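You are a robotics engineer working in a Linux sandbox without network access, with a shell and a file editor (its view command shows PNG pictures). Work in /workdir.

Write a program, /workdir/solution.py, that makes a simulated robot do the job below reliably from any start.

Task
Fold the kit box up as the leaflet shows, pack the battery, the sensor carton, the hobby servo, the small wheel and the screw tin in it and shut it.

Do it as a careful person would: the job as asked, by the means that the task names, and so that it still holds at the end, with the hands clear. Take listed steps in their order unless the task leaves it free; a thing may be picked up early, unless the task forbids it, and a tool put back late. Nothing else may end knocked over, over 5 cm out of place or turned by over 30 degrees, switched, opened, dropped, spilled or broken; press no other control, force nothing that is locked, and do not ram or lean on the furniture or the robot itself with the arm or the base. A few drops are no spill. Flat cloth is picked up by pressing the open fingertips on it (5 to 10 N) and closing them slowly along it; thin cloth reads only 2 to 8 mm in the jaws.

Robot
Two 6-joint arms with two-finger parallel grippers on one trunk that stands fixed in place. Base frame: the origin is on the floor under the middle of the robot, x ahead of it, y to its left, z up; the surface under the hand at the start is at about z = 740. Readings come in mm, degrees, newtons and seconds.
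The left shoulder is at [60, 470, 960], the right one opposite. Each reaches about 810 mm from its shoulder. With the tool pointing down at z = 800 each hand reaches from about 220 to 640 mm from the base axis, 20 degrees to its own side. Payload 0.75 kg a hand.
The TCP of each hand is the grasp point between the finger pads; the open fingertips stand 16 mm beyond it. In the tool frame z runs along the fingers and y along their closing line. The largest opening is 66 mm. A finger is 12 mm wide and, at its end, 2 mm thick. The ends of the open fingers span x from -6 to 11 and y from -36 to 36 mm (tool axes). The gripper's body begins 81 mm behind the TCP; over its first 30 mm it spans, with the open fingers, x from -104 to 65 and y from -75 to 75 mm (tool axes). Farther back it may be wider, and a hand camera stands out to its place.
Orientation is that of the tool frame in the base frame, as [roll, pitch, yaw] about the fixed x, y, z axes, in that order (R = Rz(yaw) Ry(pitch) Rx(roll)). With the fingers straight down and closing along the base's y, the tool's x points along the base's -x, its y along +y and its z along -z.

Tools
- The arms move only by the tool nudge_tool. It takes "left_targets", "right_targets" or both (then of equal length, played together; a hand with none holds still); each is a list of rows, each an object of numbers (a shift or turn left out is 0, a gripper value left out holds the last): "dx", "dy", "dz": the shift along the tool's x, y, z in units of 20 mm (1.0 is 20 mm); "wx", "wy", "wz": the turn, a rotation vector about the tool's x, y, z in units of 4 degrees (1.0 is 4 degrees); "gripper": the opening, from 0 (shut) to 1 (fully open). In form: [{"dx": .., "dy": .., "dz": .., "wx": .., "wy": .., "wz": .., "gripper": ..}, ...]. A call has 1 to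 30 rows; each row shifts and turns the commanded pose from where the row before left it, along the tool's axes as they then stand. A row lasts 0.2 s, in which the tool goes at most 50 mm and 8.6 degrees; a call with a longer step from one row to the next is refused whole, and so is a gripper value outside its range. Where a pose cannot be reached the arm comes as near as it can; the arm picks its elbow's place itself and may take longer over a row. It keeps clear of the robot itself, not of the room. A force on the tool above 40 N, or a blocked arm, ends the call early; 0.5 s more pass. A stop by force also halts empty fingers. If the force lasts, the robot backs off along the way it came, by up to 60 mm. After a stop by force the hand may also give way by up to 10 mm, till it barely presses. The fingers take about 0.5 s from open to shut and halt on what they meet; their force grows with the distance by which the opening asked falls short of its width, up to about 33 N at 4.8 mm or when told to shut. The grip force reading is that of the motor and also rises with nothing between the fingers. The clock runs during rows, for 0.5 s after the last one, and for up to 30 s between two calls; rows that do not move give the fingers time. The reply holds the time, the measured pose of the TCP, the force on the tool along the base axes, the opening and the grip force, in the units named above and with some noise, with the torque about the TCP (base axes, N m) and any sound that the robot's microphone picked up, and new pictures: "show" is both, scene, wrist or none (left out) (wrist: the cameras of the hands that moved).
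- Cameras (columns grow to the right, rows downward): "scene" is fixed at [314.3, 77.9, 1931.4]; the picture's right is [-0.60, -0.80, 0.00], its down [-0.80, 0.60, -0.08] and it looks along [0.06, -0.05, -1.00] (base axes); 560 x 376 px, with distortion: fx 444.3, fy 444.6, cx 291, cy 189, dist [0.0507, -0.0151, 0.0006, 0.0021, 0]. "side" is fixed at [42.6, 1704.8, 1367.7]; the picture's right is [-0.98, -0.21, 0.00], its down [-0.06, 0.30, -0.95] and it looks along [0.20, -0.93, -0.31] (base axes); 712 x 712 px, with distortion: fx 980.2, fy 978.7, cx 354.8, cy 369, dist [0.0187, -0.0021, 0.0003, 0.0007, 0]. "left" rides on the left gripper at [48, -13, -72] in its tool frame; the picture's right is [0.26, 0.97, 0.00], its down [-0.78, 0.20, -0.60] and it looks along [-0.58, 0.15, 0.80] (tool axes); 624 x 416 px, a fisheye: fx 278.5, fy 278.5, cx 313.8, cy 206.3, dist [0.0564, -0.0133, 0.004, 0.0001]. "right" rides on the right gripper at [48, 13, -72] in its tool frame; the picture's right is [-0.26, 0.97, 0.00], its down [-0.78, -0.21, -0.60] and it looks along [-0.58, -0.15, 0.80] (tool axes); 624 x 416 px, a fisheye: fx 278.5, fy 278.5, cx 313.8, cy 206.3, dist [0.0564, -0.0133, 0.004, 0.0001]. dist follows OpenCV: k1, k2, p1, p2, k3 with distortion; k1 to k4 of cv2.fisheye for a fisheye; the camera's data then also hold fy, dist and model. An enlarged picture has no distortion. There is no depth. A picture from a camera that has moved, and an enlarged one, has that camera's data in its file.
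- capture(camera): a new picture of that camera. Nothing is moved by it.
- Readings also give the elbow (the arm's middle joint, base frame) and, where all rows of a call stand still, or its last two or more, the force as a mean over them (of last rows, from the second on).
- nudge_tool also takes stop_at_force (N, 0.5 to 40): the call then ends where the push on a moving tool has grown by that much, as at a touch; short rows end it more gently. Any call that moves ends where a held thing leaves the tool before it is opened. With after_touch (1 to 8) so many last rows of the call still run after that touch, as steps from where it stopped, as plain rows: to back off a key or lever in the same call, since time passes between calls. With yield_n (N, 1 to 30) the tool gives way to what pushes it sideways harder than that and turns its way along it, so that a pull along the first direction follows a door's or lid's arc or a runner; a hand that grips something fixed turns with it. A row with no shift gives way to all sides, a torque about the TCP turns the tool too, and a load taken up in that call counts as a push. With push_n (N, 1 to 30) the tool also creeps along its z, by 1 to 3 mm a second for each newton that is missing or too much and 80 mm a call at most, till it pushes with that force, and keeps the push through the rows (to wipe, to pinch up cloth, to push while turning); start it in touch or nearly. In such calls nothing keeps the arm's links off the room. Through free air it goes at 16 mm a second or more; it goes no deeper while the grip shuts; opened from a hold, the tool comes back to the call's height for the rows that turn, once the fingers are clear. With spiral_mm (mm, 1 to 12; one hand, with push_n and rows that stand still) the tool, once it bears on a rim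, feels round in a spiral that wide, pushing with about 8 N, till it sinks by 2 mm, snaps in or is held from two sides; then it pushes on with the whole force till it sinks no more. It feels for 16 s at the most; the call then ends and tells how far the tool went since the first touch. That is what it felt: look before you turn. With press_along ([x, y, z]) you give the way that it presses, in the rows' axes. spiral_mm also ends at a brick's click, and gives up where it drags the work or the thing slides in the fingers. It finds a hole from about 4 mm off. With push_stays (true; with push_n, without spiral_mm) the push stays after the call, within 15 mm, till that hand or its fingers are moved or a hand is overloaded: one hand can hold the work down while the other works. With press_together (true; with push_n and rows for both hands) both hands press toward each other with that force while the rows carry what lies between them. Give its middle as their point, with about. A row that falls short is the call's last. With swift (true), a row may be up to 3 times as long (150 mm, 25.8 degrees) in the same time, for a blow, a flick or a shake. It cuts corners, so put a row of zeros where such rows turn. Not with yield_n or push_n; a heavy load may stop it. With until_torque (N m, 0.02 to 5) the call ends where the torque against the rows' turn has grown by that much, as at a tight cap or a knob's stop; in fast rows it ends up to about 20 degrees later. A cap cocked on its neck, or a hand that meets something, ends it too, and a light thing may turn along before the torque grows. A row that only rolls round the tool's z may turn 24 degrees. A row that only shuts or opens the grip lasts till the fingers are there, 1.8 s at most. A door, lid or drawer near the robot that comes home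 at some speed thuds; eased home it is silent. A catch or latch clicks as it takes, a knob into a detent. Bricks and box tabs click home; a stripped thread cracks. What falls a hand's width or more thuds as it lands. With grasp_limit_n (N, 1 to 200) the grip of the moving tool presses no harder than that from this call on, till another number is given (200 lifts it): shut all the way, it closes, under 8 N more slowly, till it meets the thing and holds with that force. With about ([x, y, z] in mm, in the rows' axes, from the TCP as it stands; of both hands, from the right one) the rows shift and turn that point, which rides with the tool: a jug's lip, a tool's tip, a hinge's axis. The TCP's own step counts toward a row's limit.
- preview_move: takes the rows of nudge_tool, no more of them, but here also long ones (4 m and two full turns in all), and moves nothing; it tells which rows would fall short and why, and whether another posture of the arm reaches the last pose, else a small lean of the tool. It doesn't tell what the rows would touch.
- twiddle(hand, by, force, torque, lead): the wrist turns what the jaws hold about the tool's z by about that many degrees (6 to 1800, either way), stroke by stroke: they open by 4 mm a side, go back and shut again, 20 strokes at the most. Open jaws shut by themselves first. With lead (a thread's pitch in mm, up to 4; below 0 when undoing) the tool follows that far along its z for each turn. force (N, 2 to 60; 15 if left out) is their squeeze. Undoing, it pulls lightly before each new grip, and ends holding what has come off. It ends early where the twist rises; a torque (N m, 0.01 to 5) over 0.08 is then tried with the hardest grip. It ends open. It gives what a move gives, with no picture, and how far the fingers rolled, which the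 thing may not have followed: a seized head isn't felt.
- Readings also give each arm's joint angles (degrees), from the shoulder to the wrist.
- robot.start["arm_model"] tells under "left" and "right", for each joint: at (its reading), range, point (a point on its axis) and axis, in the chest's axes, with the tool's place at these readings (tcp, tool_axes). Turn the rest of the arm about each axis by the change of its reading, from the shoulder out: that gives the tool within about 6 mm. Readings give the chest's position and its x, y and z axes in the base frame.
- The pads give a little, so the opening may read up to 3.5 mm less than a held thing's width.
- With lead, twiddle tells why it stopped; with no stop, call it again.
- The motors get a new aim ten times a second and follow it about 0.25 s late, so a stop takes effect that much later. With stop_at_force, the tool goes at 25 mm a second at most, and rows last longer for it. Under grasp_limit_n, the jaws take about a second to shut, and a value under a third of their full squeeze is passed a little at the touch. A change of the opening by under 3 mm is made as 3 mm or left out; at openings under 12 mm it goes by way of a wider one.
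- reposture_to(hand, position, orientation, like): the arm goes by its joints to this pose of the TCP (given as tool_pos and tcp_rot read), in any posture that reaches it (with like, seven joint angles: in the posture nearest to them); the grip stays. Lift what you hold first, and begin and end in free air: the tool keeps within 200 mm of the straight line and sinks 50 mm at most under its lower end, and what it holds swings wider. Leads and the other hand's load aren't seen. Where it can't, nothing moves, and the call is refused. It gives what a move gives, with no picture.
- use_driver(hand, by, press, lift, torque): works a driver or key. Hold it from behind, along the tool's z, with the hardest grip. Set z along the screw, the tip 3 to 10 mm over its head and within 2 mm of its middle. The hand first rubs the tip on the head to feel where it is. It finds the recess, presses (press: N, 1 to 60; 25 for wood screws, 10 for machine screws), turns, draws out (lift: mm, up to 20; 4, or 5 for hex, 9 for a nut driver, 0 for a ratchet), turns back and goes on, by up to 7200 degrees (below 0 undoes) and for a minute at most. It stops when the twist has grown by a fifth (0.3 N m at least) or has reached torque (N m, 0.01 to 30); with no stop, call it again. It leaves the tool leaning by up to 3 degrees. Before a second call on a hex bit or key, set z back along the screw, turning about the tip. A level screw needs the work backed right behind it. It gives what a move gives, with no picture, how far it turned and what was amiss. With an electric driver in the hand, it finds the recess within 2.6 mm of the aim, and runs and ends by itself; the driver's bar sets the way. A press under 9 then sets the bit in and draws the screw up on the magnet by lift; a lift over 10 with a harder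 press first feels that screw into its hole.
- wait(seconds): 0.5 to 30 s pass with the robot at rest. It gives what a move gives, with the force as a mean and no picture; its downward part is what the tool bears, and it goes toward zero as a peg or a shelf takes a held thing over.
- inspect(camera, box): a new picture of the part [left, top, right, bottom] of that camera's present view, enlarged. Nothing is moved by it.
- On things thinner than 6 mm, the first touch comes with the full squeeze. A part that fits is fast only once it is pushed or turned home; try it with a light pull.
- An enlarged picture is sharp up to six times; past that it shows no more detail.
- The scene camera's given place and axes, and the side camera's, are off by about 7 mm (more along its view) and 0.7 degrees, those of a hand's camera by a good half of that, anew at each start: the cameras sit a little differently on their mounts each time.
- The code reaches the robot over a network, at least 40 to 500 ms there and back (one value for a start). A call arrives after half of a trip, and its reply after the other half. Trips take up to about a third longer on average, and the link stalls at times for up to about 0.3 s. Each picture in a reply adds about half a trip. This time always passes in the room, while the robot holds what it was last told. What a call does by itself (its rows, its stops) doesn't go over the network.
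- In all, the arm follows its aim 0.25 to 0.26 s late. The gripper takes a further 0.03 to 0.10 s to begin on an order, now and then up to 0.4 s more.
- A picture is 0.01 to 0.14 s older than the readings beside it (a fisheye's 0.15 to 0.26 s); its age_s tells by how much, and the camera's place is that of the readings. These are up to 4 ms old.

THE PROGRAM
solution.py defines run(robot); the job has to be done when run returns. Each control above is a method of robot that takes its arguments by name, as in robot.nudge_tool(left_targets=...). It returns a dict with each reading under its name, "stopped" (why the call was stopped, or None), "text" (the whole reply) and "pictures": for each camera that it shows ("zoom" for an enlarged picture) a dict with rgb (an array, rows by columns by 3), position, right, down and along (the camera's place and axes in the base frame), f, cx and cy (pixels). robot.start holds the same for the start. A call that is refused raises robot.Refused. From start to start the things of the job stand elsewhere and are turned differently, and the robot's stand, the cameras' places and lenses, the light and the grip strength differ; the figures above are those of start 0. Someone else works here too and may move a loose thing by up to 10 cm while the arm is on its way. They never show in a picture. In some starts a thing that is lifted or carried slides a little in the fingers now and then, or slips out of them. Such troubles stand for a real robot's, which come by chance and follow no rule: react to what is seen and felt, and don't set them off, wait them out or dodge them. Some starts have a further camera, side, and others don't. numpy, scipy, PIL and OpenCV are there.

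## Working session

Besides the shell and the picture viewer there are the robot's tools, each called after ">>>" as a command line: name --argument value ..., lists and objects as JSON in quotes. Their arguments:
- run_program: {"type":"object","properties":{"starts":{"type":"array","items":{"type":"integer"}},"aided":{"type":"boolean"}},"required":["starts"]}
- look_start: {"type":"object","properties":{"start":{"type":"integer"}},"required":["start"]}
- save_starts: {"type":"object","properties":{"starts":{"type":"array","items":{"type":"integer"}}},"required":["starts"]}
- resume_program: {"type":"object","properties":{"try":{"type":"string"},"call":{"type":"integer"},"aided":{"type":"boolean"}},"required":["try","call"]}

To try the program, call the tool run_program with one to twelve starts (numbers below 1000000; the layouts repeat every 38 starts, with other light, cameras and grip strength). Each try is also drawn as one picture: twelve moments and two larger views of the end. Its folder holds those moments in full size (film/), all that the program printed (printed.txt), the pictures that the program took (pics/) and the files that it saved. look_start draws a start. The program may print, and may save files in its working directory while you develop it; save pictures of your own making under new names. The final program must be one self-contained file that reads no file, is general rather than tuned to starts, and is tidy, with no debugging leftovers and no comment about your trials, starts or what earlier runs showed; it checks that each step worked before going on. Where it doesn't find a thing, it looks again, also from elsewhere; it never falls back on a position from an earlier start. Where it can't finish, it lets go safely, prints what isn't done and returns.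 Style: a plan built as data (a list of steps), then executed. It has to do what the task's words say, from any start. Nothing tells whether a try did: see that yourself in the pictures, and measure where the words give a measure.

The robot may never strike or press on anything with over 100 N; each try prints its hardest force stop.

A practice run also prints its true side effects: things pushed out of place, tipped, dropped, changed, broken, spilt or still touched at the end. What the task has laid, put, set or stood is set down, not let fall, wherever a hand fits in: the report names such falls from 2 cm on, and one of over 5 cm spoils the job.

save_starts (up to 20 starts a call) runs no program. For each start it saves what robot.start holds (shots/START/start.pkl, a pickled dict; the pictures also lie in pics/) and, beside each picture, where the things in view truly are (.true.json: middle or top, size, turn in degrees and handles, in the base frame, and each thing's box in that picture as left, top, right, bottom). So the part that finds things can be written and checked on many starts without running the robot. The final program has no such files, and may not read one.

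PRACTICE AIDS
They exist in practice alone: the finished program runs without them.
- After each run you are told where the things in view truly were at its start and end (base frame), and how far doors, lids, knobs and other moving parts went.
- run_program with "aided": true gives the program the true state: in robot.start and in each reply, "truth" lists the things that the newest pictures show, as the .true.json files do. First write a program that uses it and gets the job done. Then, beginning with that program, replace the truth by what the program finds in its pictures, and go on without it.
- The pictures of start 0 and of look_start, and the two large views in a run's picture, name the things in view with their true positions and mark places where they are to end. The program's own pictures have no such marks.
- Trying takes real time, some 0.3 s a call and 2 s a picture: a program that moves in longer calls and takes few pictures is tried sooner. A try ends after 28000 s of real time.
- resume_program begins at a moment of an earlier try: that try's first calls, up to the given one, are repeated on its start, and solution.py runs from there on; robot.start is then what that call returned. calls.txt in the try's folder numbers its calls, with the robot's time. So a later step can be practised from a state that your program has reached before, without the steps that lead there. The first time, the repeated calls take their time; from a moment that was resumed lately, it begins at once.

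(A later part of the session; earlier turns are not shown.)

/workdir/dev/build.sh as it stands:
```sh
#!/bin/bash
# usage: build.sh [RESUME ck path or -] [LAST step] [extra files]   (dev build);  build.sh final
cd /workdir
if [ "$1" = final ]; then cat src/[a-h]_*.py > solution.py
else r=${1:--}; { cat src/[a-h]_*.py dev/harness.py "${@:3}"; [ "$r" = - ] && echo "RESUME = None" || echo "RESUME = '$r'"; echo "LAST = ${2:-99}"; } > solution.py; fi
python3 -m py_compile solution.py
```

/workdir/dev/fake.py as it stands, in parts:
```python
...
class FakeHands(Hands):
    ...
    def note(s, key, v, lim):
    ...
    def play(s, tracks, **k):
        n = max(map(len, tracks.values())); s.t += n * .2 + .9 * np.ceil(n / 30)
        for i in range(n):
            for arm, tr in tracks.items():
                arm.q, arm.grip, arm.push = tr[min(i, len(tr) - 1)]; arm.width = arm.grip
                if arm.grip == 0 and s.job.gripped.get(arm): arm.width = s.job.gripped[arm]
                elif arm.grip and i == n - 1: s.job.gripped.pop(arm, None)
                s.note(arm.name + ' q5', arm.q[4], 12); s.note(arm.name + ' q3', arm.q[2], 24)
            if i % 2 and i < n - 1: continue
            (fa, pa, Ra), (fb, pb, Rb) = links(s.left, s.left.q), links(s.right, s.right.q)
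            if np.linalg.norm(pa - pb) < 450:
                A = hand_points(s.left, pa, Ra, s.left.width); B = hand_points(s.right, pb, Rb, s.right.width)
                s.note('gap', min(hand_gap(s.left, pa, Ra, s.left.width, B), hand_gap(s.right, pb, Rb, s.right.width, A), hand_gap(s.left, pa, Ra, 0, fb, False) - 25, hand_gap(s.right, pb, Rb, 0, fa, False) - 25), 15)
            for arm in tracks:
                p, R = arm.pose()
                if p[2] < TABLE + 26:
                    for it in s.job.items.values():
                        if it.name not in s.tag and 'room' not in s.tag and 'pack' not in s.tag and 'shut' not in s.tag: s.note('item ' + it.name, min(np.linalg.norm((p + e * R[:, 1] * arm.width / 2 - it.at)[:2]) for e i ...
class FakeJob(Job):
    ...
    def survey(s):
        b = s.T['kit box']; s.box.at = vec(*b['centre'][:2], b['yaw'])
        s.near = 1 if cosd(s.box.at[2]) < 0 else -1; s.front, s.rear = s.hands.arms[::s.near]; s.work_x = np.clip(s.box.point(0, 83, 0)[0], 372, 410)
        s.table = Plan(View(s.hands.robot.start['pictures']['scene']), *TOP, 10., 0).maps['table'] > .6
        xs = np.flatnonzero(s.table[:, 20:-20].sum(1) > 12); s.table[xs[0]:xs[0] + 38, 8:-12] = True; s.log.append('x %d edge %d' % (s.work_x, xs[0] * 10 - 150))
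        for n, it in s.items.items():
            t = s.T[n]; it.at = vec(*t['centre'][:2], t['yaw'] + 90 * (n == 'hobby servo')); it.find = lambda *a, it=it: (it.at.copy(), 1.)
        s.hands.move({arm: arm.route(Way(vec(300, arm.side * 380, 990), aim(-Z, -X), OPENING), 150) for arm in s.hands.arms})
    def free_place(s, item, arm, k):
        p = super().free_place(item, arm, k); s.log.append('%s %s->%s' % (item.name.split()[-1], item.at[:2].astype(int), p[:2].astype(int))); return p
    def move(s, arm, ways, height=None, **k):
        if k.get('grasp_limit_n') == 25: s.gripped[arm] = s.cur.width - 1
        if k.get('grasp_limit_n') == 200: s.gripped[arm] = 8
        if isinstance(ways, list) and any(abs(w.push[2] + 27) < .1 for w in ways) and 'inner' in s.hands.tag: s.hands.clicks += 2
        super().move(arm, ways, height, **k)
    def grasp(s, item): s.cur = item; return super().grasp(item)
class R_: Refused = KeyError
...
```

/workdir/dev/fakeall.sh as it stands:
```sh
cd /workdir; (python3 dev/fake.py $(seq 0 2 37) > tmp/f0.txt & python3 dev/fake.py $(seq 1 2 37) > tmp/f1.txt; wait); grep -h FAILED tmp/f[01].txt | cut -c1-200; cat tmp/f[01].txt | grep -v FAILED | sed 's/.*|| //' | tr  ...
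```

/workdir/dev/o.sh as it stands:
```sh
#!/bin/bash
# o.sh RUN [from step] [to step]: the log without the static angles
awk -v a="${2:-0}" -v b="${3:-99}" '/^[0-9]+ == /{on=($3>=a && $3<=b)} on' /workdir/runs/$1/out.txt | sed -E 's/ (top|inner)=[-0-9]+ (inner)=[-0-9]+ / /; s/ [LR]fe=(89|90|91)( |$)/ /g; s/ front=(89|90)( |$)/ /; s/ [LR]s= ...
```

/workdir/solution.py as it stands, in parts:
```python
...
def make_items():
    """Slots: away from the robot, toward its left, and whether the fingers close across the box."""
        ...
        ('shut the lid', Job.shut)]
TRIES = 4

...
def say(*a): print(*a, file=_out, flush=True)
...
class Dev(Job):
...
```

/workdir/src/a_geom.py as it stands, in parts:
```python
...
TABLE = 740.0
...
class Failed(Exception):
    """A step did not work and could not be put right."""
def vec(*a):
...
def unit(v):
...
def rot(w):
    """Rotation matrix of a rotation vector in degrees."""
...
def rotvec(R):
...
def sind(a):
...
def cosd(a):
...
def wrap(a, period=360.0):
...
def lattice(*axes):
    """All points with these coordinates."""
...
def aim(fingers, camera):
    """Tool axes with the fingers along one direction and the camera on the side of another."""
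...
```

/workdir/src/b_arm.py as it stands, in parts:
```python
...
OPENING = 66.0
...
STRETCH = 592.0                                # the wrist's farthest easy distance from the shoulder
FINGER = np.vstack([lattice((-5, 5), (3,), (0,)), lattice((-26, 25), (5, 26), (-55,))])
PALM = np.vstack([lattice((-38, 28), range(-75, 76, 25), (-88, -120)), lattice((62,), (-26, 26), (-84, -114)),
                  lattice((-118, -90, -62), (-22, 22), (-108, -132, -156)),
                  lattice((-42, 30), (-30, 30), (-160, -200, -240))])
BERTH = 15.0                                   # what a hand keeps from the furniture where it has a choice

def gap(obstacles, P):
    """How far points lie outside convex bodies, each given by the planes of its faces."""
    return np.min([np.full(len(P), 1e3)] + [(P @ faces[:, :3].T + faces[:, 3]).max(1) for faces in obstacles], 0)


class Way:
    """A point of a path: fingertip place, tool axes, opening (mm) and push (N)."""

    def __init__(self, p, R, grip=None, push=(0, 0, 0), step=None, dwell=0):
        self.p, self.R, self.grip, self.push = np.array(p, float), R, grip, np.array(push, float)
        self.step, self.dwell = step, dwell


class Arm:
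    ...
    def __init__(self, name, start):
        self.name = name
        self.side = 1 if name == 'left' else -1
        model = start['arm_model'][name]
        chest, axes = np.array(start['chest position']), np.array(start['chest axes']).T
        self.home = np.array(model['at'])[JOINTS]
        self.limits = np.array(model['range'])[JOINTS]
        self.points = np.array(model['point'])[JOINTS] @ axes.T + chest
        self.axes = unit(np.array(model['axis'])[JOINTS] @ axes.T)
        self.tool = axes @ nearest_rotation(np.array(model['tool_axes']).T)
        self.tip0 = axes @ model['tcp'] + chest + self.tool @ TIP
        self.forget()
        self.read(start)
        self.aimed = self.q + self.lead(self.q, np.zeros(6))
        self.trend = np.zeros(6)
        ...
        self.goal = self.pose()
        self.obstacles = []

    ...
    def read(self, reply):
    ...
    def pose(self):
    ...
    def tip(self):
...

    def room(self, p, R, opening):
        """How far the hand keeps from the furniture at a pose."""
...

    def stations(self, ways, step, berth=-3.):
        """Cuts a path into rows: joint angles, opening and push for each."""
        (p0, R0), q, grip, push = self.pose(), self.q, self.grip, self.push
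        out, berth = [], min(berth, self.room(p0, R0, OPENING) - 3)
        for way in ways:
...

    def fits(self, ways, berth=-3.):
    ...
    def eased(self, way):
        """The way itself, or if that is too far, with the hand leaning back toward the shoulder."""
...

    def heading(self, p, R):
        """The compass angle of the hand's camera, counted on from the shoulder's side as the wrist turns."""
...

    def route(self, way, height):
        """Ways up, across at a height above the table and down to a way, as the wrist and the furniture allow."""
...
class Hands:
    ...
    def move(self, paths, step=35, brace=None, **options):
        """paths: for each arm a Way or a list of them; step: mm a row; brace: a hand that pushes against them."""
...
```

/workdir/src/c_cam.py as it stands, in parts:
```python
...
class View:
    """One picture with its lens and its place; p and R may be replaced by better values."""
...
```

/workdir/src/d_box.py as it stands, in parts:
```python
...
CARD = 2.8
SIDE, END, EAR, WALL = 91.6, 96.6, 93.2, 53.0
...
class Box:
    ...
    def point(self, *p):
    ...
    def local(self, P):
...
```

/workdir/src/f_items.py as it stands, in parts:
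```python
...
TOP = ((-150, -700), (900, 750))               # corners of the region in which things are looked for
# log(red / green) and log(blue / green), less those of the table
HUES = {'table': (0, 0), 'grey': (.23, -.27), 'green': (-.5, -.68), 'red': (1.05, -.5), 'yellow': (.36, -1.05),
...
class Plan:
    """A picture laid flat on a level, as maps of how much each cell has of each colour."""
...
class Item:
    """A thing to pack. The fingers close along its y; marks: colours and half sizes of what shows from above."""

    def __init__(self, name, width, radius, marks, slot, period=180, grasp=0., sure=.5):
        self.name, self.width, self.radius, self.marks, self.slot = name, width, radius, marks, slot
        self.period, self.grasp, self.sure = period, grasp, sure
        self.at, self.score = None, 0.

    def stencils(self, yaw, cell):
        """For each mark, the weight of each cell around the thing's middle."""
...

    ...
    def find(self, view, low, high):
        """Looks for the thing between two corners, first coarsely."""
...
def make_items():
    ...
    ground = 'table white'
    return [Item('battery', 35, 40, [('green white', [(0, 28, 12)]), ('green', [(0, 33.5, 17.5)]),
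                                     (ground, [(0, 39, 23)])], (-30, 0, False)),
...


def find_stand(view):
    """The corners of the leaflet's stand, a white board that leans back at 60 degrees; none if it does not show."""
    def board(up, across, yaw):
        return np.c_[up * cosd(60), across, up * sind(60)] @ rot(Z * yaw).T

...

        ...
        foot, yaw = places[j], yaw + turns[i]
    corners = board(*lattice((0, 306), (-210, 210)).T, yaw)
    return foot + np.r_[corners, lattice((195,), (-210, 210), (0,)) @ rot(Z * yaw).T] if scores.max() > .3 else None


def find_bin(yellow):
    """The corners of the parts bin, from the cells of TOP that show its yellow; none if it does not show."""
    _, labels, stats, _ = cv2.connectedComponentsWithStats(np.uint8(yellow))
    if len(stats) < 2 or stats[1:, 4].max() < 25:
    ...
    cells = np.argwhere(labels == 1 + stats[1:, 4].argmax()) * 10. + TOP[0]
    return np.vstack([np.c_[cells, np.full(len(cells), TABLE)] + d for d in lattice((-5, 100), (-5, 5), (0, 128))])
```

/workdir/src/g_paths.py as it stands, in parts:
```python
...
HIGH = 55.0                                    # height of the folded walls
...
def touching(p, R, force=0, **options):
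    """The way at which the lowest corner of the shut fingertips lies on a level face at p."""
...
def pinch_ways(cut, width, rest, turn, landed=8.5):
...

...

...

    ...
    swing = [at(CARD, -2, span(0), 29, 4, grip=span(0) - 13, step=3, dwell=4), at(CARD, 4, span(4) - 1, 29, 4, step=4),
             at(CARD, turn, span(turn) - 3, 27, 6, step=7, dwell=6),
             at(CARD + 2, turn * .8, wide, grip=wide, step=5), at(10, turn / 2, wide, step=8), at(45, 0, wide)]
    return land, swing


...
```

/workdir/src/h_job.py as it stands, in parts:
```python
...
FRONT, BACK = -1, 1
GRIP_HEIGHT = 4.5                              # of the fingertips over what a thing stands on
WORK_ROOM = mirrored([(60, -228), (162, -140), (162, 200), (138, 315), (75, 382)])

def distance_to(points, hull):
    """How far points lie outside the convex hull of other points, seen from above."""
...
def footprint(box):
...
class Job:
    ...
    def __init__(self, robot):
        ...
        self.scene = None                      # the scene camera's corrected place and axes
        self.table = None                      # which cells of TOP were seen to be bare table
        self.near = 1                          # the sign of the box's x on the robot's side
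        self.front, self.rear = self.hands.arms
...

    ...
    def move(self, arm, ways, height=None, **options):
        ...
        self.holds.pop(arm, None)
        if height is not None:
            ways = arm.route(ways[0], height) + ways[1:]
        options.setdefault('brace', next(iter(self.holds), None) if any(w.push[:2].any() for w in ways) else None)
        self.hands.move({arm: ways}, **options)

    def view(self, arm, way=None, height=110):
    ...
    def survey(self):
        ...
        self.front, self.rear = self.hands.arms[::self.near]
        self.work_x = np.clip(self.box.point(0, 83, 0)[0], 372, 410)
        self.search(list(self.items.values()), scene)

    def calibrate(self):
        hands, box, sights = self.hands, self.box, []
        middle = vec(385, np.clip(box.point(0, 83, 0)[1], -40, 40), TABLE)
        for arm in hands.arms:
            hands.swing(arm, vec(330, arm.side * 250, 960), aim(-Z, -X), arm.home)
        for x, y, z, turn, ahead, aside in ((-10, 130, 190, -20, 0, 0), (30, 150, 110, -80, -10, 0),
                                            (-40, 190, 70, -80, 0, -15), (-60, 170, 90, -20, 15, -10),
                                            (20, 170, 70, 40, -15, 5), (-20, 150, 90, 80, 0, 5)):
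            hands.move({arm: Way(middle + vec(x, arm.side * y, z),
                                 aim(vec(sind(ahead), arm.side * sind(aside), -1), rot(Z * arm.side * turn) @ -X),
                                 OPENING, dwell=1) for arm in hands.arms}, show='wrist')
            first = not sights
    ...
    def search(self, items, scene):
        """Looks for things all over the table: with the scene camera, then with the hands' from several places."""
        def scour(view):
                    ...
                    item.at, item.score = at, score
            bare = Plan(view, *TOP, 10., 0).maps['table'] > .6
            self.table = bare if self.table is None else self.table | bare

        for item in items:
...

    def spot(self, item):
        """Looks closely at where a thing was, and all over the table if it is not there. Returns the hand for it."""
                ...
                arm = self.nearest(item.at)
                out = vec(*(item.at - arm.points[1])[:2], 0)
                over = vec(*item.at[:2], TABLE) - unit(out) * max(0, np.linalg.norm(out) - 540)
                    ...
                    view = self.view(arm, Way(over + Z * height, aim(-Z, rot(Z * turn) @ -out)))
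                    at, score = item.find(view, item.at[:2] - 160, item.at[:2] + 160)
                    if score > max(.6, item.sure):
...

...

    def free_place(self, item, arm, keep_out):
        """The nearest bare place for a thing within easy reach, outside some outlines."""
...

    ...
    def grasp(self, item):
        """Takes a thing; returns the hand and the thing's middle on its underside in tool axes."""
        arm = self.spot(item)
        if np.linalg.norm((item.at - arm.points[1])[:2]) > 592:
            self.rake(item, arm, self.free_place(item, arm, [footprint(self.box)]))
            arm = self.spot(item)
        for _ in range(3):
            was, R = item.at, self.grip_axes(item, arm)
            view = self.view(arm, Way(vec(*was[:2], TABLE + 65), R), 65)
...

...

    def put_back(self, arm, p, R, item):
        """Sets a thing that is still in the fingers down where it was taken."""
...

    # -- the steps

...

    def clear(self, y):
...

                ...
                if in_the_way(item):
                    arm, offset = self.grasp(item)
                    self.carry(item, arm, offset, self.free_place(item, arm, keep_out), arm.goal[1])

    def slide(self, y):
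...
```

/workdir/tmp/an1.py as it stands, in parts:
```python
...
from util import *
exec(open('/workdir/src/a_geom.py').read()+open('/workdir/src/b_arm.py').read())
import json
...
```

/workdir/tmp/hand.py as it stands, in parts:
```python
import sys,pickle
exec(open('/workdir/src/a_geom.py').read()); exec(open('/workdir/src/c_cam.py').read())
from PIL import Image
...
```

```bash
cd /workdir && python3 - <<'E'
def sub(f,a,b,n=1):
    s=open(f).read(); assert s.count(a)>=1,(f,a); open(f,'w').write(s.replace(a,b) if n==0 else s.replace(a,b,n))
def cut(f,a,b,new):
    s=open(f).read(); i=s.index(a); j=s.index(b,i); open(f,'w').write(s[:i]+new+s[j:])
A,B,F,G,H='src/a_geom.py','src/b_arm.py','src/f_items.py','src/g_paths.py','src/h_job.py'
cut(B,'FINGER = ','PALM','''FINGER = np.vstack([lattice(np.linspace(-5 - .35 * h, 5 + .3 * h, 2 + h // 14), np.linspace(0, 3 + .42 * h, 2 + h // 30), (-h,))
                    for h in (0, 15, 32, 50)])
''')
cut(B,'def gap(','class Way','''def solid(corners):
    """The planes of the faces of the convex body between some corners and the table."""
    return ConvexHull(np.vstack([corners, corners * (1, 1, 0) + Z * (TABLE - 50)])).equations


def gap(solids, P):
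    """About how far points lie outside some solids."""
    return np.min([np.full(P.shape[:-1], 1e3)] + [(P @ faces[:, :3].T + faces[:, 3]).max(-1) for faces in solids], 0)


def room(solids, p, R, opening):
    """How far a hand keeps from some solids."""
    finger = FINGER + Y * opening / 2
    return gap(solids, p + np.vstack([PALM, finger, finger * (1, -1, 1)]) @ R.T).min()


''')
cut(B,'    def room(self','    def stations','')
sub(B,'self.room(','room(self.furniture, ',0)
sub(B,'self.obstacles','self.furniture',0)
# items
cut(F,'    def __init__(self, name, width','    def stencils','''    def __init__(self, name, size, width, marks, slot, period=180, grasp=0., sure=.5):
        self.name, self.width, self.marks, self.slot = name, width, marks, slot
        self.period, self.grasp, self.sure = period, grasp, sure
        self.corners = (lattice((-.5, .5), (-.5, .5), (0,)) * (*size, 0) if period
                        else np.array([rot(Z * a) @ X * size[0] / 2 for a in range(0, 360, 30)]))
        self.radius = np.linalg.norm(self.corners, axis=1).max()
        self.at, self.score = None, 0.

    def top(self):
        return self.corners @ rot(Z * self.at[2]).T + (*self.at[:2], TABLE + THICK)

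''')
cut(F,"    return [Item('battery'","\n\ndef find_stand","""    return [Item('battery', (70, 37), 36, [('green white', [(0, 28, 12)]), ('green', [(0, 33.5, 17.5)]),
                                           (ground, [(0, 39, 23)])], (-30, 0, False)),
            Item('sensor carton', (60, 44), 44, [('red white', [(0, 26, 16)]), ('red', [(0, 30.5, 22.5)]),
                                                 (ground, [(0, 36, 28)])], (36, 46, True)),
            Item('hobby servo', (44, 50), 40, [('blue white', [(-8, 11, 16)]), ('blue', [(-4, 18.5, 20.5), (6, 2, 27)]),
                                               (ground, [(-4, 24, 27)])], (-37, 52, True), 360, -8),
            Item('small wheel', (54, 54), 54, [('yellow', [(18.5,)]), ('black', [(27,)]), (ground, [(33,)])],
                 (33, -44, True), 0),
            Item('screw tin', (48, 48), 47, [('grey', [(15,)]), ('white', [(23.5,)]), ('table', [(30,)])],
                 (-36, -52, True), 0, sure=.8)]
""")
sub(F,'# log(red','THICK = 20.0                                   # how high the things stand\n# log(red')
cut(F,'    corners = board(*lattice','\n\ndef find_bin','''    corners = np.r_[board(*lattice((0, 306), (-210, 210)).T, yaw), lattice((195,), (-210, 210), (3,)) @ rot(Z * yaw).T]
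    return foot + corners if scores.max() > .3 else None
''')
sub(F,"    return np.vstack([np.c_[cells, np.full(len(cells), TABLE)] + d for d in lattice((-5, 100), (-5, 5), (0, 128))])","    return np.vstack([np.c_[cells, np.zeros(len(cells))] + d for d in lattice((-5, 100), (-5, 5), (TABLE + 128,))])")
sub(F,'"""The corners of the parts bin,','"""The upper corners of the parts bin,')
# pinch release
sub(G,'''             at(CARD, turn, span(turn) - 3, 27, 6, step=7, dwell=6),
''','''             at(CARD, turn, span(turn) - 3, 27, 6, step=7, dwell=5), at(CARD, turn, span(turn) - 3, 12, 3, dwell=1),
''')
# job
sub(H,'''        self.table = None                      # which cells of TOP were seen to be bare table
''','''        self.seen = {'table': False, 'yellow': False}      # which cells of TOP have shown these colours
        self.stand = None                      # the corners of the leaflet's stand
        self.furniture = []
''')
sub(H,'''        if height is not None:
            ways = arm.route(ways[0], height) + ways[1:]
''','''        if height is not None:
            if not arm.fits(arm.route(ways[0], height) + ways[1:]):
                ways = [arm.eased(way) for way in ways]
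            ways = arm.route(ways[0], height) + ways[1:]
''')
sub(H,'''        self.work_x = np.clip(self.box.point(0, 83, 0)[0], 372, 410)
        self.search(list(self.items.values()), scene)
''','''        self.search(list(self.items.values()), scene)
        self.lay_out()

    def lay_out(self):
        """Notes the furniture, and chooses how far from the robot to work: between the table's edge and the stand."""
        table = self.seen['table']
        self.furniture = [solid(c) for c in (self.stand, find_bin(self.seen['yellow'] & ~table)) if c is not None]
        for arm in self.hands.arms:
            arm.furniture = self.furniture
        edge = TOP[0][0] + 10 * (np.flatnonzero(table[:55].sum(1) < 16).max(initial=0) + 1)
        far = np.inf if self.stand is None else self.stand[:, 0].min()
        self.work_x = max(np.clip(far - 180, 368, 388), edge + 100)
''')
sub(H,'''            bare = Plan(view, *TOP, 10., 0).maps['table'] > .6
            self.table = bare if self.table is None else self.table | bare
''','''            plan = Plan(view, *TOP, 10., 0)
            self.seen = {colour: cells | (plan.maps[colour] > .6) for colour, cells in self.seen.items()}
            if self.stand is None:
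                self.stand = find_stand(view)
''')
cut(H,'                out = vec(*(item.at - arm.points[1])','                    at, score = item.find(view, item.at[:2] - 160','''                for height, turn in ((110, 0), (190, 60)):
                    view = self.view(arm, self.facing(arm, item, height, turn))
''')
sub(H,'''    def spot(self, item):''','''    def facing(self, arm, item, height, turn):
        """A way from which a hand looks at a thing: over it, or as much nearer the shoulder as is needed."""
        inward = arm.inward(item.at)
        R = aim(-Z, rot(Z * turn) @ inward)
        for back in range(0, 400, 20):
            p = vec(*item.at[:2], TABLE + height) + inward * back
            if arm.span(p) < 545 and room(self.furniture, p, R, OPENING) > 2 * BERTH:
                break
        return Way(p, R)

    def spot(self, item):''')
sub(B,'''    def heading(self''','''    def inward(self, p):
        """The level direction from a place to the shoulder."""
        return unit(vec(*self.points[1, :2] - p[:2], 0))

    def span(self, p):
        return np.linalg.norm(p[..., :2] - self.points[1, :2], axis=-1)

    def heading(self''')
cut(H,'    def free_place(','    def put_back','''    def others(self, item):
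        return [other for other in self.items.values() if other is not item and other.at is not None]

    def around(self, item):
        """The other things and the box's standing panels, as solids."""
        panels = [self.box.point(outline) for outline in self.box.outlines() if outline[:, 2].max() > 12]
        return ([solid(other.top()) for other in self.others(item)]
                + [solid(np.vstack([panel + d for d in np.r_[np.eye(3), -np.eye(3)] * CARD])) for panel in panels])

    def free_places(self, item, arm, keep_out, margin):
        """Bare places in the open for a thing, within easy reach and outside some outlines; the nearest first."""
        bare = cv2.erode(np.uint8(self.seen['table']), np.ones((2 * int((item.radius + 10) / 10) + 1,) * 2, np.uint8))
        places = np.argwhere(bare) * 10. + TOP[0]
        places = np.c_[places, np.full(len(places), TABLE)]
        places = places[(np.abs(arm.span(places) - 380) < 170) & (places[:, 0] > self.work_x - 150)
                        & (places[:, 1] * arm.side > 0)]
        ring = np.array([rot(Z * a) @ vec(120, 0, 112) for a in range(0, 360, 20)])
        places = places[gap(self.furniture, places[:, None] + ring).min(1) > BERTH]
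        for outline, apart in [(other.top(), 26) for other in self.others(item)] + [(o, margin) for o in keep_out]:
            places = places[distance_to(places, outline) > item.radius + apart]
        if not len(places):
            raise Failed('there is no room for the ' + item.name)
        return places[np.linalg.norm(places[:, :2] - item.at[:2], axis=1).argsort()]

    def rake(self, item, arm):
        """Draws a thing that an upright hand cannot take into the open, with the fingertips on its top."""
        p, around = vec(*item.at[:2], TABLE + THICK), self.around(item)
        outlines = [other.top() for other in self.others(item)] + [footprint(self.box)] + [self.stand] * (self.stand is not None)

        def free(to):
            path = np.linspace(p, to, 8)
            return min(min(0, d[1:].min() - min(d[0], item.radius + 5)) for d in (distance_to(path, o) for o in outlines))

        places = self.free_places(item, arm, [footprint(self.box)], 45)[:300] + Z * THICK
        to = max(places[np.linalg.norm(places - p, axis=1) > 25], key=free)
        for berth in (BERTH, 2):
            for tilt, swing, turn in lattice((0, 12, 22, 31, 39), (0, 30, -30), (0, 40, -40, 80, -80)):
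                toward = rot(Z * swing) @ arm.inward(p)
                R = aim(-Z * cosd(tilt) - toward * sind(tilt), rot(Z * turn) @ toward)
                ways = rake_ways(p, to, R)
                if (all(arm.eased(way).R.round(3).tolist() == way.R.round(3).tolist() for way in ways[1:])
                        and all(room(self.furniture, w.p, w.R, 0) > berth and room(around, w.p, w.R, 0) > 5 for w in ways)
                        and arm.fits(arm.route(ways[0], 100) + ways[1:], berth)):
                    self.move(arm, ways, 100)
                    item.at[:2] = to[:2]
                    return
        raise Failed('the %s is out of reach' % item.name)

    def grip_axes(self, item, arm):
        """Tool axes for taking a thing from above, with as much room as may be; None if there is none."""
        p, inward, around = item.grip_point(), arm.inward(item.at), self.around(item)
        first, step = (rot(Z * item.at[2]) @ X, 180) if item.period else (inward, 30)
        options = [aim(-Z, rot(Z * turn) @ first) for turn in range(0, 360, step)]
        options = [(min(12, room(around, p, R, item.opening)), R) for R in options if R[:, 0] @ inward > -.88
                   and min(room(self.furniture, p + Z * h, R, OPENING) for h in (0, 30, 60)) > BERTH]
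        options = [(space + 4 * R[:, 0] @ inward, R) for space, R in options if space > 3]
        return max(options, key=lambda option: option[0])[1] if options and arm.span(p) < 590 else None

    def grasp(self, item, arm):
        """Takes a thing that was just seen; returns the hand and the thing's middle on its underside in tool axes."""
        for _ in range(6):
            was, R = item.at, self.grip_axes(item, arm)
            if R is None:
                self.rake(item, arm)
                arm = self.spot(item)
                continue
            view = self.view(arm, Way(vec(*was[:2], TABLE + 65), R), 65)
            at, score = item.find(view, was[:2] - 150, was[:2] + 150)
            if score < max(.6, item.sure):
                raise Failed('the %s is no longer where it was' % item.name)
            item.at = at
            if item.period:
                R = rot(Z * wrap(at[2] - was[2], 180)) @ R
            if np.linalg.norm((at - was)[:2]) < 12 and abs(wrap(at[2] - was[2], 180)) < 15:
                break
        else:
            raise Failed('the hand does not get at the ' + item.name)
        p = item.grip_point()
        self.move(arm, [Way(p + Z * 30, R, item.opening), Way(p, R, step=8)], step=20)
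        if arm.tip()[2] - p[2] > 6:
            raise Failed('the hand met something at the ' + item.name)
        self.move(arm, Way(p, R, 0, dwell=5), grasp_limit_n=25)
        if abs(arm.width + 1.5 - item.width) > 5:
            raise Failed('the %s is not properly in the fingers' % item.name)
        return arm, R.T @ (vec(*item.at[:2], TABLE) - p)

    def carry_ways(self, item, arm, p1, R1):
        """Ways that keep a gripped thing low, rise only to pass over the box, and go round the furniture."""
        p0, R0 = arm.pose()
        for corner in [p0] + [vec(min(p0[0], x), *p0[1:]) for x in (self.work_x + 70, self.work_x)]:
            path = np.r_[np.linspace(p0, corner, 3)[:-1], np.linspace(corner, p1, 9)]
            turns = np.r_[0, 0, np.linspace(0, arm.heading(p1, R1) - arm.heading(corner, R0), 9)]
            path[:, 2] = TABLE + np.interp(distance_to(path, footprint(self.box)) - item.radius, (25, 90), (HIGH + 23, 36))
            ways = [Way(p0 + Z * 12, R0, step=6)] + [arm.eased(Way(p, rot(Z * a) @ R0)) for p, a in zip(path, turns)]
            apart = gap(self.furniture, path)
            if apart.min() >= min(apart[0] - 2, item.radius + BERTH) and arm.fits(ways, BERTH):
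                break
        return ways

    def carry(self, item, arm, offset, to, R, before_setting_down=None):
        """Carries a gripped thing to a place and sets it down there."""
        (p0, R0), p1 = arm.pose(), to - R @ offset
        ways = self.carry_ways(item, arm, p1, R)
        try:
            self.move(arm, ways, step=25, laden=True)
            if before_setting_down:
                to, R = before_setting_down()
                p1 = to - R @ offset
            self.move(arm, [arm.eased(Way(vec(*p1[:2], ways[-1].p[2]), R)), Way(p1 + Z * 10, R, step=12),
                            Way(p1 - Z, R, push=-3 * Z, step=3)], laden=True)
            if abs(arm.width + 1.5 - item.width) > 6:
                raise Failed('the %s slipped from the fingers' % item.name)
            if np.linalg.norm((arm.tip() - p1)[:2]) > 12 or arm.tip()[2] - p1[2] > THICK + 6:
                raise Failed('the %s does not go down to its place' % item.name)
        except Failed:
            item.at[:2] = arm.tip()[:2]
            if arm.width > item.width / 2:
                self.move(arm, [Way(p0 + Z * 30, R0), Way(p0, R0, step=5)], HIGH + 23)
                item.at[:2] = p0[:2]
            raise
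        p = vec(*p1[:2], max(p1[2], arm.tip()[2] - 2))
        self.move(arm, [Way(p, R, min(OPENING, item.width + 10), dwell=3), Way(p + Z * 25, R, step=8),
                        arm.eased(Way(vec(*p[:2], TABLE + 95), R))], step=20)
        item.at = vec(*to[:2], item.at[2] + rotvec(R @ R0.T)[2])

''')
cut(H,'    def put_back','    # -- the steps','')
sub(H,'''                    arm, offset = self.grasp(item)
                    self.carry(item, arm, offset, self.free_place(item, arm, keep_out), arm.goal[1])''','''                    arm, offset = self.grasp(item, arm)
                    self.carry(item, arm, offset, self.free_places(item, arm, keep_out, 20)[0], arm.goal[1])''')
sub(H,'''        arm, offset = self.grasp(item)

        def slot_now''','''        arm = self.spot(item)
        if np.all(np.abs(self.box.local(item.grip_point())[:2]) < SIDE - 12):
            return
        arm, offset = self.grasp(item, arm)

        def slot_now''')
sub(H,"GRIP_HEIGHT = 4.5                              # of the fingertips over what a thing stands on\n","")
sub(F,"# log(red","GRIP_HEIGHT = 4.5                              # of the fingertips over the table as they take a thing\n# log(red")
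sub(F,'''        self.at, self.score = None, 0.

''','''        self.opening = min(OPENING, width + 22)
        self.at, self.score = None, 0.

    def grip_point(self):
        return vec(*self.at[:2], TABLE + GRIP_HEIGHT) + rot(Z * self.at[2]) @ X * self.grasp

''')
open(G,'a').write('''

def rake_ways(p, to, R):
    """The shut fingertips press on the top of a thing and draw it along, the hand coming upright as it goes."""
    along, upright = unit(to - p), aim(-Z, R[:, 0])
    turn = rotvec(upright @ R.T)
    land = [touching(p + along * 30 + Z * 45, R), touching(p + Z * 20, R, step=15), touching(p + Z * 6, R, step=8),
            touching(p, R, 9, step=1.5, dwell=1)]
    drag = [touching(p + (to - p) * t, rot(turn * t) @ R, 9, step=10) for t in (.04, .35, .7, 1)]
    for way in drag:
        way.push = way.push + 4 * along
    return land + drag + [touching(to + Z * 2, upright, step=1), touching(to + Z * 45, upright, step=12)]
''')
# fake
f='dev/fake.py'
cut(f,"        b = s.T['kit box']","        for n, it in","""        b = s.T['kit box']; s.box.at = vec(*b['centre'][:2], b['yaw'])
        s.near = 1 if cosd(s.box.at[2]) < 0 else -1; s.front, s.rear = s.hands.arms[::s.near]
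        v = View(s.hands.robot.start['pictures']['scene']); pl = Plan(v, *TOP, 10., 0); s.stand = find_stand(v)
        t = pl.maps['table'] > .6; y = pl.maps['yellow'] > .6; e = np.flatnonzero(t[:55].sum(1) < 16).max() + 1
        if find_bin(y) is None: y[74:90, 118:130] = True
        t[:e] = False; t[e:e + 42, 8:-12] = ~y[e:e + 42, 8:-12]; s.seen = {'table': t, 'yellow': y}; s.lay_out(); s.log.append('x %d edge %d' % (s.work_x, e * 10 - 150))
""")
cut(f,"    def free_place","    def move(s, arm, ways","""    def free_places(s, item, arm, *k):
        p = super().free_places(item, arm, *k); s.log.append('%s %s->%s' % (item.name.split()[-1], item.at[:2].astype(int), p[0, :2].astype(int))); return p
    def rake(s, item, arm):
        s.log.append('RAKE'); super().rake(item, arm); s.log.append('%s' % item.at[:2].astype(int))
    def slide(s, y):
        super().slide(y); e = os.environ.get('E')
        if e: s.box.at = s.box.at + eval(e)
""")
sub(f,"def grasp(s, item): s.cur = item; return super().grasp(item)","def grasp(s, item, arm): s.cur = item; return super().grasp(item, arm)")
sub(f,"s.note(arm.name + ' q3', arm.q[2], 24)","s.note(arm.name + ' q3', arm.q[2], 18); s.note('room', room(arm.furniture, *arm.pose(), arm.grip), 10)")
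E
time python3 dev/fake.py 1 15 18 29 36 27
```

```text
1 725s x 372 edge 210; RAKE; carton [578 318]->[500 320]; [500 320] || fold up the far side: gap 13; fold in the near front ear: left q5 11; fold down the inner wall: gap 10; fold up the far wing: gap 14
15 746s x 368 edge 190; wheel [ 255 -309]->[ 250 -370]; RAKE; tin [ 597 -202]->[ 570 -270]; [ 570 -270] || fold up the far side: gap 13; fold in the near front ear: left q5 11; fold down the inner wall: gap 10; fold up the far wing: gap 14
18 724s x 388 edge 230; RAKE; battery [686 201]->[560 250]; [560 250] || fold up the far side: gap 13; fold down the inner wall: gap 10; fold up the far wing: gap 14
29 750s x 390 edge 290; tin [ 313 -299]->[ 320 -380]; RAKE; servo [730 236]->[580 290]; [580 290] || fold up the far side: gap 13; fold down the inner wall: gap 10; fold up the far wing: gap 14
36 763s x 388 edge 200; battery [519 293]->[350 400]; servo [244 313]->[240 340] || fold up the far side: gap 13; fold down the inner wall: gap 10; fold up the far wing: gap 14
27 FAILED fold up the far side the left arm cannot reach [553. 100. 743.] [73, 461, 441, 425, 66, 53, 260, 149]
27 113s x 440 edge 340; servo [390 314]->[380 340] || 
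real	0m49.872s
user	0m49.516s
sys	0m0.192s
```

```bash
cd /workdir && sed -i 's/edge + 100)/edge + 66)/' src/h_job.py && time bash dev/fakeall.sh; grep -h RAKE tmp/f[01].txt | sed 's/ ||.*//' | sort -n
```

```text
     37 fold down the inner wall: gap 10
      1 fold down the inner wall: gap 11
      7 fold in the near front ear: left q5 11
      2 fold in the near front ear: left q5 12
     38 fold up the far side: gap 13
     38 fold up the far wing: gap 14
moves 56
1 725s x 372 edge 210; RAKE; carton [578 318]->[500 320]; [500 320]
3 732s x 388 edge 270; RAKE; carton [636 255]->[540 220]; [540 220]
4 727s x 388 edge 230; RAKE; carton [635 277]->[560 260]; [560 260]
11 768s x 388 edge 190; wheel [ 270 -242]->[ 240 -330]; tin [ 439 -257]->[ 520 -340]; RAKE; battery [512 483]->[450 500]; [450 500]
13 730s x 380 edge 190; RAKE; battery [633 260]->[510 190]; [510 190]
15 746s x 368 edge 190; wheel [ 255 -309]->[ 250 -370]; RAKE; tin [ 597 -202]->[ 570 -270]; [ 570 -270]
16 741s x 388 edge 270; battery [458 367]->[480 390]; RAKE; carton [593 356]->[560 330]; [560 330]
18 724s x 388 edge 230; RAKE; battery [686 201]->[560 250]; [560 250]
19 730s x 388 edge 270; RAKE; carton [643 337]->[580 320]; [580 320]
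22 736s x 388 edge 280; RAKE; carton [641 297]->[580 300]; [580 300]; RAKE; servo [608 443]->[550 440]; [550 440]
24 734s x 386 edge 210; RAKE; carton [660 325]->[550 290]; [550 290]
25 757s x 375 edge 180; wheel [ 281 -290]->[ 240 -340]; tin [ 373 -337]->[ 370 -380]; RAKE; servo [481 387]->[480 390]; [470 410]
27 744s x 406 edge 340; servo [390 314]->[380 340]; RAKE; carton [642 329]->[590 330]; [590 330]
29 750s x 388 edge 290; tin [ 313 -299]->[ 320 -380]; RAKE; servo [730 236]->[580 290]; [580 290]
33 780s x 385 edge 190; battery [520 248]->[400 340]; servo [299 259]->[280 310]; RAKE; carton [500 388]->[450 360]; [450 360]; RAKE; tin [ 626 -257]->[ 580 -320]; [ 580 -320]
34 724s x 388 edge 210; RAKE; tin [ 645 -208]->[ 560 -250]; [ 560 -250]
real	2m50.129s
user	5m36.390s
sys	0m0.429s
```

```bash
cd /workdir && cat > dev/x3.py <<'E'

def t_rake(job, name):
    item = job.items[name]; arm = job.spot(item); a = item.at.copy(); T = job.hands.robot.truth; t0 = np.array(T[name]['centre'])
    say('  need', job.grip_axes(item, arm) is None)
    job.rake(item, arm); b = item.at.copy(); job.spot(item)
    say('  RAKE', name, 'asked', (b - a)[:2], 'went', (item.at - a)[:2], 'true', np.array(T[name]['centre']) - t0)
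Dev.t_rake = t_rake
PLAN = PLAN[:1] + [('rake', t_rake, it.name) for it in make_items()]
E
dev/build.sh - 99 dev/x3.py && sed -i 's/^TRIES = 4/TRIES = 2/; s/axis=1) > 25\]/axis=1) > 55]/' solution.py
```

```text
(no output)
```

>>> run_program --starts '[29,18,33]' --aided true

```text
start 29: the program ran to its end; ended at 127 s after 39 calls; force stops 0; side effects: none; picture: runs/070_start29/film.png
truly, at the start (base frame, mm): kit box middle [427.0, 59.0, 741.0], turned -175.0 degrees; battery middle [477.0, 355.0, 749.0], turned 21.0 degrees; kit box inside top [428.0, 57.0, 743.0], turned -175.0 degrees; sensor carton middle [601.0, 319.0, 750.0], turned 172.0 degrees; hobby servo middle [730.0, 236.0, 750.0], turned -24.0 degrees; small wheel middle [432.0, -441.0, 750.0], turned 69.0 degrees; screw tin middle [313.0, -299.0, 750.0], turned -54.0 degrees; kit box right lid wing middle [342.0, -195.0, 741.0], turned to 0.0 degrees (shut 90.0, open 0.0); kit box lid middle [450.0, -182.0, 741.0], turned to 0.0 degrees (shut 90.0, open 0.0); kit box right back ear middle [321.0, -74.0, 741.0], turned to 0.0 degrees (shut 90.0, open 0.0); kit box back wall middle [439.0, -64.0, 741.0], turned to -0.0 degrees (shut 90.0, open 0.0); kit box inner wall middle [411.0, 240.0, 741.0], turned to -0.0 degrees (shut 90.0, open 0.0); kit box wall top middle [413.0, 211.0, 741.0], turned to -0.0 degrees (shut 90.0, open 0.0); kit box front wall middle [416.0, 181.0, 741.0], turned to -0.0 degrees (shut 90.0, open 0.0); kit box lid flap middle [460.0, -295.0, 741.0], turned to 0.0 degrees (shut 90.0, open 0.0); kit box left lid wing middle [557.0, -175.0, 741.0], turned to 0.0 degrees (shut 90.0, open 0.0)
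truly, at the end (base frame, mm): kit box middle [427.0, 59.0, 741.0], turned -175.0 degrees; battery middle [448.0, 421.0, 749.0], turned 21.0 degrees; kit box inside top [428.0, 57.0, 743.0], turned -175.0 degrees; sensor carton middle [545.0, 464.0, 750.0], turned 173.0 degrees; hobby servo middle [730.0, 236.0, 750.0], turned -24.0 degrees; small wheel middle [375.0, -443.0, 750.0], turned 69.0 degrees; screw tin middle [313.0, -362.0, 750.0], turned -54.0 degrees; kit box left front ear middle [534.0, 191.0, 741.0], turned to -0.0 degrees (shut 90.0, open 0.0); kit box lid flap middle [460.0, -295.0, 741.0], turned to 0.0 degrees (shut 90.0, open 0.0); kit box inner wall middle [411.0, 240.0, 741.0], turned to -0.0 degrees (shut 90.0, open 0.0); kit box right lid wing middle [342.0, -195.0, 741.0], turned to 0.0 degrees (shut 90.0, open 0.0); kit box wall top middle [413.0, 211.0, 741.0], turned to -0.0 degrees (shut 90.0, open 0.0); kit box front wall middle [416.0, 181.0, 741.0], turned to -0.0 degrees (shut 90.0, open 0.0); kit box lid middle [450.0, -182.0, 741.0], turned to 0.0 degrees (shut 90.0, open 0.0); kit box left side middle [545.0, 69.0, 741.0], turned to 0.0 degrees (shut 90.0, open 0.0); parts bin middle [800.0, 470.0, 802.0], turned -94.0 degrees
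truly, parts that move: kit box right lid wing turns from 90 (shut) to 0 (open) degrees: 0 at the start, 0 to 0 on the way, 0 at the end; kit box lid turns from 90 (shut) to 0 (open) degrees: 0 at the start, 0 to 0 on the way, 0 at the end; kit box right back ear turns from 90 (shut) to 0 (open) degrees: 0 at the start, 0 to 0 on the way, 0 at the end; kit box back wall turns from 90 (shut) to 0 (open) degrees: -0 at the start, -0 to -0 on the way, -0 at the end; kit box inner wall turns from 90 (shut) to 0 (open) degrees: -0 at the start, -0 to -0 on the way, -0 at the end; kit box wall top turns from 90 (shut) to 0 (open) degrees: -0 at the start, -0 to -0 on the way, -0 at the end; kit box front wall turns from 90 (shut) to 0 (open) degrees: -0 at the start, -0 to -0 on the way, -0 at the end; kit box lid flap turns from 90 (shut) to 0 (open) degrees: 0 at the start, 0 to 0 on the way, 0 at the end

start 18: the program ran to its end; ended at 123 s after 38 calls; force stops 0; side effects: none; picture: runs/070_start18/film.png
truly, at the start (base frame, mm): kit box middle [379.0, 17.0, 741.0], turned 164.0 degrees; battery middle [686.0, 201.0, 749.0], turned 162.0 degrees; kit box inside top [378.0, 16.0, 743.0], turned 164.0 degrees; sensor carton middle [447.0, 329.0, 750.0], turned 76.0 degrees; hobby servo middle [354.0, 357.0, 750.0], turned -56.0 degrees; small wheel middle [413.0, -456.0, 750.0], turned -141.0 degrees; screw tin middle [250.0, -398.0, 750.0], turned 13.0 degrees; kit box right front ear middle [298.0, 167.0, 741.0], turned to -0.0 degrees (shut 90.0, open 0.0); kit box back wall middle [346.0, -101.0, 741.0], turned to -0.0 degrees (shut 90.0, open 0.0); kit box lid middle [314.0, -215.0, 741.0], turned to 0.0 degrees (shut 90.0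, open 0.0); kit box front wall middle [412.0, 136.0, 741.0], turned to -0.0 degrees (shut 90.0, open 0.0); kit box wall top middle [420.0, 165.0, 741.0], turned to -0.0 degrees (shut 90.0, open 0.0); kit box right back ear middle [232.0, -69.0, 741.0], turned to 0.0 degrees (shut 90.0, open 0.0); kit box inner wall middle [428.0, 193.0, 741.0], turned to -0.0 degrees (shut 90.0, open 0.0); kit box left back ear middle [459.0, -132.0, 741.0], turned to 0.0 degrees (shut 90.0, open 0.0); kit box right side middle [265.0, 49.0, 741.0], turned to 0.0 degrees (shut 90.0, open 0.0)
truly, at the end (base frame, mm): kit box middle [379.0, 17.0, 741.0], turned 164.0 degrees; battery middle [490.0, 419.0, 749.0], turned 170.0 degrees; kit box inside top [378.0, 16.0, 743.0], turned 164.0 degrees; sensor carton middle [373.0, 285.0, 750.0], turned 65.0 degrees; hobby servo middle [281.0, 360.0, 750.0], turned -56.0 degrees; small wheel middle [470.0, -453.0, 750.0], turned -141.0 degrees; screw tin middle [299.0, -430.0, 750.0], turned 13.0 degrees; kit box lid flap middle [283.0, -324.0, 741.0], turned to 0.0 degrees (shut 90.0, open 0.0); kit box right front ear middle [298.0, 167.0, 741.0], turned to -0.0 degrees (shut 90.0, open 0.0); kit box left lid wing middle [417.0, -247.0, 741.0], turned to 0.0 degrees (shut 90.0, open 0.0); kit box lid middle [314.0, -215.0, 741.0], turned to 0.0 degrees (shut 90.0, open 0.0); kit box inner wall middle [428.0, 193.0, 741.0], turned to -0.0 degrees (shut 90.0, open 0.0); kit box wall top middle [420.0, 165.0, 741.0], turned to -0.0 degrees (shut 90.0, open 0.0); kit box front wall middle [412.0, 136.0, 741.0], turned to -0.0 degrees (shut 90.0, open 0.0); kit box right lid wing middle [209.0, -189.0, 741.0], turned to 0.0 degrees (shut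 90.0, open 0.0); kit box right side middle [265.0, 49.0, 741.0], turned to 0.0 degrees (shut 90.0, open 0.0)
truly, parts that move: kit box right front ear turns from 90 (shut) to 0 (open) degrees: -0 at the start, -0 to -0 on the way, -0 at the end; kit box back wall turns from 90 (shut) to 0 (open) degrees: -0 at the start, -0 to -0 on the way, -0 at the end; kit box lid turns from 90 (shut) to 0 (open) degrees: 0 at the start, 0 to 0 on the way, 0 at the end; kit box front wall turns from 90 (shut) to 0 (open) degrees: -0 at the start, -0 to -0 on the way, -0 at the end; kit box wall top turns from 90 (shut) to 0 (open) degrees: -0 at the start, -0 to -0 on the way, -0 at the end; kit box right back ear turns from 90 (shut) to 0 (open) degrees: 0 at the start, 0 to 0 on the way, 0 at the end; kit box inner wall turns from 90 (shut) to 0 (open) degrees: -0 at the start, -0 to -0 on the way, -0 at the end; kit box left back ear turns from 90 (shut) to 0 (open) degrees: 0 at the start, 0 to 0 on the way, 0 at the end

start 33: the program ran to its end; ended at 106 s after 33 calls; force stops 0; side effects: none; picture: runs/070_start33/film.png
truly, at the start (base frame, mm): kit box middle [370.0, -22.0, 741.0], turned 177.0 degrees; battery middle [520.0, 248.0, 749.0], turned 104.0 degrees; kit box inside top [370.0, -24.0, 743.0], turned 177.0 degrees; sensor carton middle [500.0, 388.0, 750.0], turned -111.0 degrees; hobby servo middle [299.0, 259.0, 750.0], turned 36.0 degrees; small wheel middle [472.0, -421.0, 750.0], turned -177.0 degrees; screw tin middle [626.0, -257.0, 750.0], turned 76.0 degrees; kit box inner wall middle [379.0, 160.0, 741.0], turned to -0.0 degrees (shut 90.0, open 0.0); kit box back wall middle [363.0, -145.0, 741.0], turned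 to -0.0 degrees (shut 90.0, open 0.0); kit box wall top middle [378.0, 131.0, 741.0], turned to -0.0 degrees (shut 90.0, open 0.0); kit box front wall middle [376.0, 101.0, 741.0], turned to -0.0 degrees (shut 90.0, open 0.0); kit box right back ear middle [246.0, -139.0, 741.0], turned to 0.0 degrees (shut 90.0, open 0.0); kit box right side middle [252.0, -16.0, 741.0], turned to 0.0 degrees (shut 90.0, open 0.0); kit box right front ear middle [258.0, 106.0, 741.0], turned to -0.0 degrees (shut 90.0, open 0.0); kit box left back ear middle [481.0, -151.0, 741.0], turned to 0.0 degrees (shut 90.0, open 0.0); kit box lid middle [357.0, -263.0, 741.0], turned to 0.0 degrees (shut 90.0, open 0.0)
truly, at the end (base frame, mm): kit box middle [370.0, -22.0, 741.0], turned 177.0 degrees; battery middle [421.0, 265.0, 749.0], turned 109.0 degrees; kit box inside top [370.0, -24.0, 743.0], turned 177.0 degrees; sensor carton middle [427.0, 426.0, 750.0], turned -112.0 degrees; hobby servo middle [302.0, 323.0, 750.0], turned 36.0 degrees; small wheel middle [535.0, -417.0, 750.0], turned -177.0 degrees; screw tin middle [586.0, -338.0, 750.0], turned 78.0 degrees; kit box left lid wing middle [465.0, -272.0, 741.0], turned to 0.0 degrees (shut 90.0, open 0.0); kit box inner wall middle [379.0, 160.0, 741.0], turned to -0.0 degrees (shut 90.0, open 0.0); duct tape middle [740.0, -460.0, 764.0], turned -80.0 degrees; kit box wall top middle [378.0, 131.0, 741.0], turned to -0.0 degrees (shut 90.0, open 0.0); kit box left back ear middle [481.0, -151.0, 741.0], turned to 0.0 degrees (shut 90.0, open 0.0); kit box right front ear middle [258.0, 106.0, 741.0], turned to -0.0 degrees (shut 90.0, open 0.0); kit box lid flap middle [352.0, -377.0, 741.0], turned to 0.0 degrees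 (shut 90.0, open 0.0); kit box lid middle [357.0, -263.0, 741.0], turned to 0.0 degrees (shut 90.0, open 0.0); kit box front wall middle [376.0, 101.0, 741.0], turned to -0.0 degrees (shut 90.0, open 0.0)
truly, parts that move: kit box inner wall turns from 90 (shut) to 0 (open) degrees: -0 at the start, -0 to -0 on the way, -0 at the end; kit box back wall turns from 90 (shut) to 0 (open) degrees: -0 at the start, -0 to -0 on the way, -0 at the end; kit box wall top turns from 90 (shut) to 0 (open) degrees: -0 at the start, -0 to -0 on the way, -0 at the end; kit box front wall turns from 90 (shut) to 0 (open) degrees: -0 at the start, -0 to -0 on the way, -0 at the end; kit box right back ear turns from 90 (shut) to 0 (open) degrees: 0 at the start, 0 to 0 on the way, 0 at the end; kit box right side turns from 90 (shut) to 0 (open) degrees: 0 at the start, 0 to 0 on the way, 0 at the end; kit box right front ear turns from 90 (shut) to 0 (open) degrees: -0 at the start, -0 to -0 on the way, -0 at the end; kit box left back ear turns from 90 (shut) to 0 (open) degrees: 0 at the start, 0 to 0 on the way, 0 at the end
```

```bash
cd /workdir; grep -hE "RAKE|TROUBLE|GAVE|CRASH|need|Error" runs/070_*/out.txt | cut -c1-200; dev/o.sh 070_start29 3 3; dev/o.sh 070_start18 1 1
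```

```text
  need True
  RAKE battery asked [-189.  216.] went [-194.  218.] true [-196.  218.    0.]
  need False
  RAKE sensor carton asked [ 67. -42.] went [-72. -45.] true [-74. -44.   0.]
  need True
  RAKE hobby servo asked [-71.   1.] went [-73.   3.] true [-73.   3.   0.]
  need False
  RAKE small wheel asked [57.  3.] went [57.  4.] true [57.  3.  0.]
  need False
  RAKE screw tin asked [ 52. -34.] went [ 50. -31.] true [ 49. -32.   0.]
  need False
  RAKE battery asked [-31.  64.] went [-29.  66.] true [-29.  66.   0.]
  need False
  RAKE sensor carton asked [-56. 139.] went [-56. 145.] true [-56. 145.   0.]
  need True
  RAKE hobby servo asked [-337.  104.] went [ 1. -1.] true [0. 0. 0.]
  need False
  RAKE small wheel asked [-60.  -2.] went [-57.  -3.] true [-57.  -2.   0.]
  need False
  RAKE screw tin asked [ -1. -64.] went [  1. -64.] true [  0. -63.   0.]
  need False
  RAKE battery asked [-69.  27.] went [-99.  19.] true [-99.  17.   0.]
  need True
  RAKE sensor carton asked [-71.  35.] went [-73.  38.] true [-73.  38.   0.]
  need False
  RAKE hobby servo asked [ 2. 65.] went [ 5. 65.] true [ 3. 64.  0.]
  need False
  RAKE small wheel asked [62.  3.] went [62.  3.] true [63.  4.  0.]
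  need True
  RAKE screw tin asked [-43. -70.] went [-42. -81.] true [-40. -81.   0.]
19 == 3 rake t=65
20 item hobby servo [717. 246. 69.] 0.81 true [730.0, 236.0, 750.0] -24.0
 need True
29 item hobby servo [714. 249. 72.] 0.81 true [730.0, 236.0, 750.0] -24.0
30 item hobby servo [718. 245. 69.] 0.81 true [730.0, 236.0, 750.0] -24.0
 RAKE hobby servo asked [-337. 104.] went [1. -1.] true [0. 0. 0.]
12 == 1 rake t=35
13 item battery [679. 204. 161.5] 0.85 true [686.0, 201.0, 749.0] 162.0
 need True
17 item battery [485. 422. 169.5] 0.85 true [490.0, 419.0, 749.0] 170.0
 RAKE battery asked [-189. 216.] went [-194. 218.] true [-196. 218. 0.]
```

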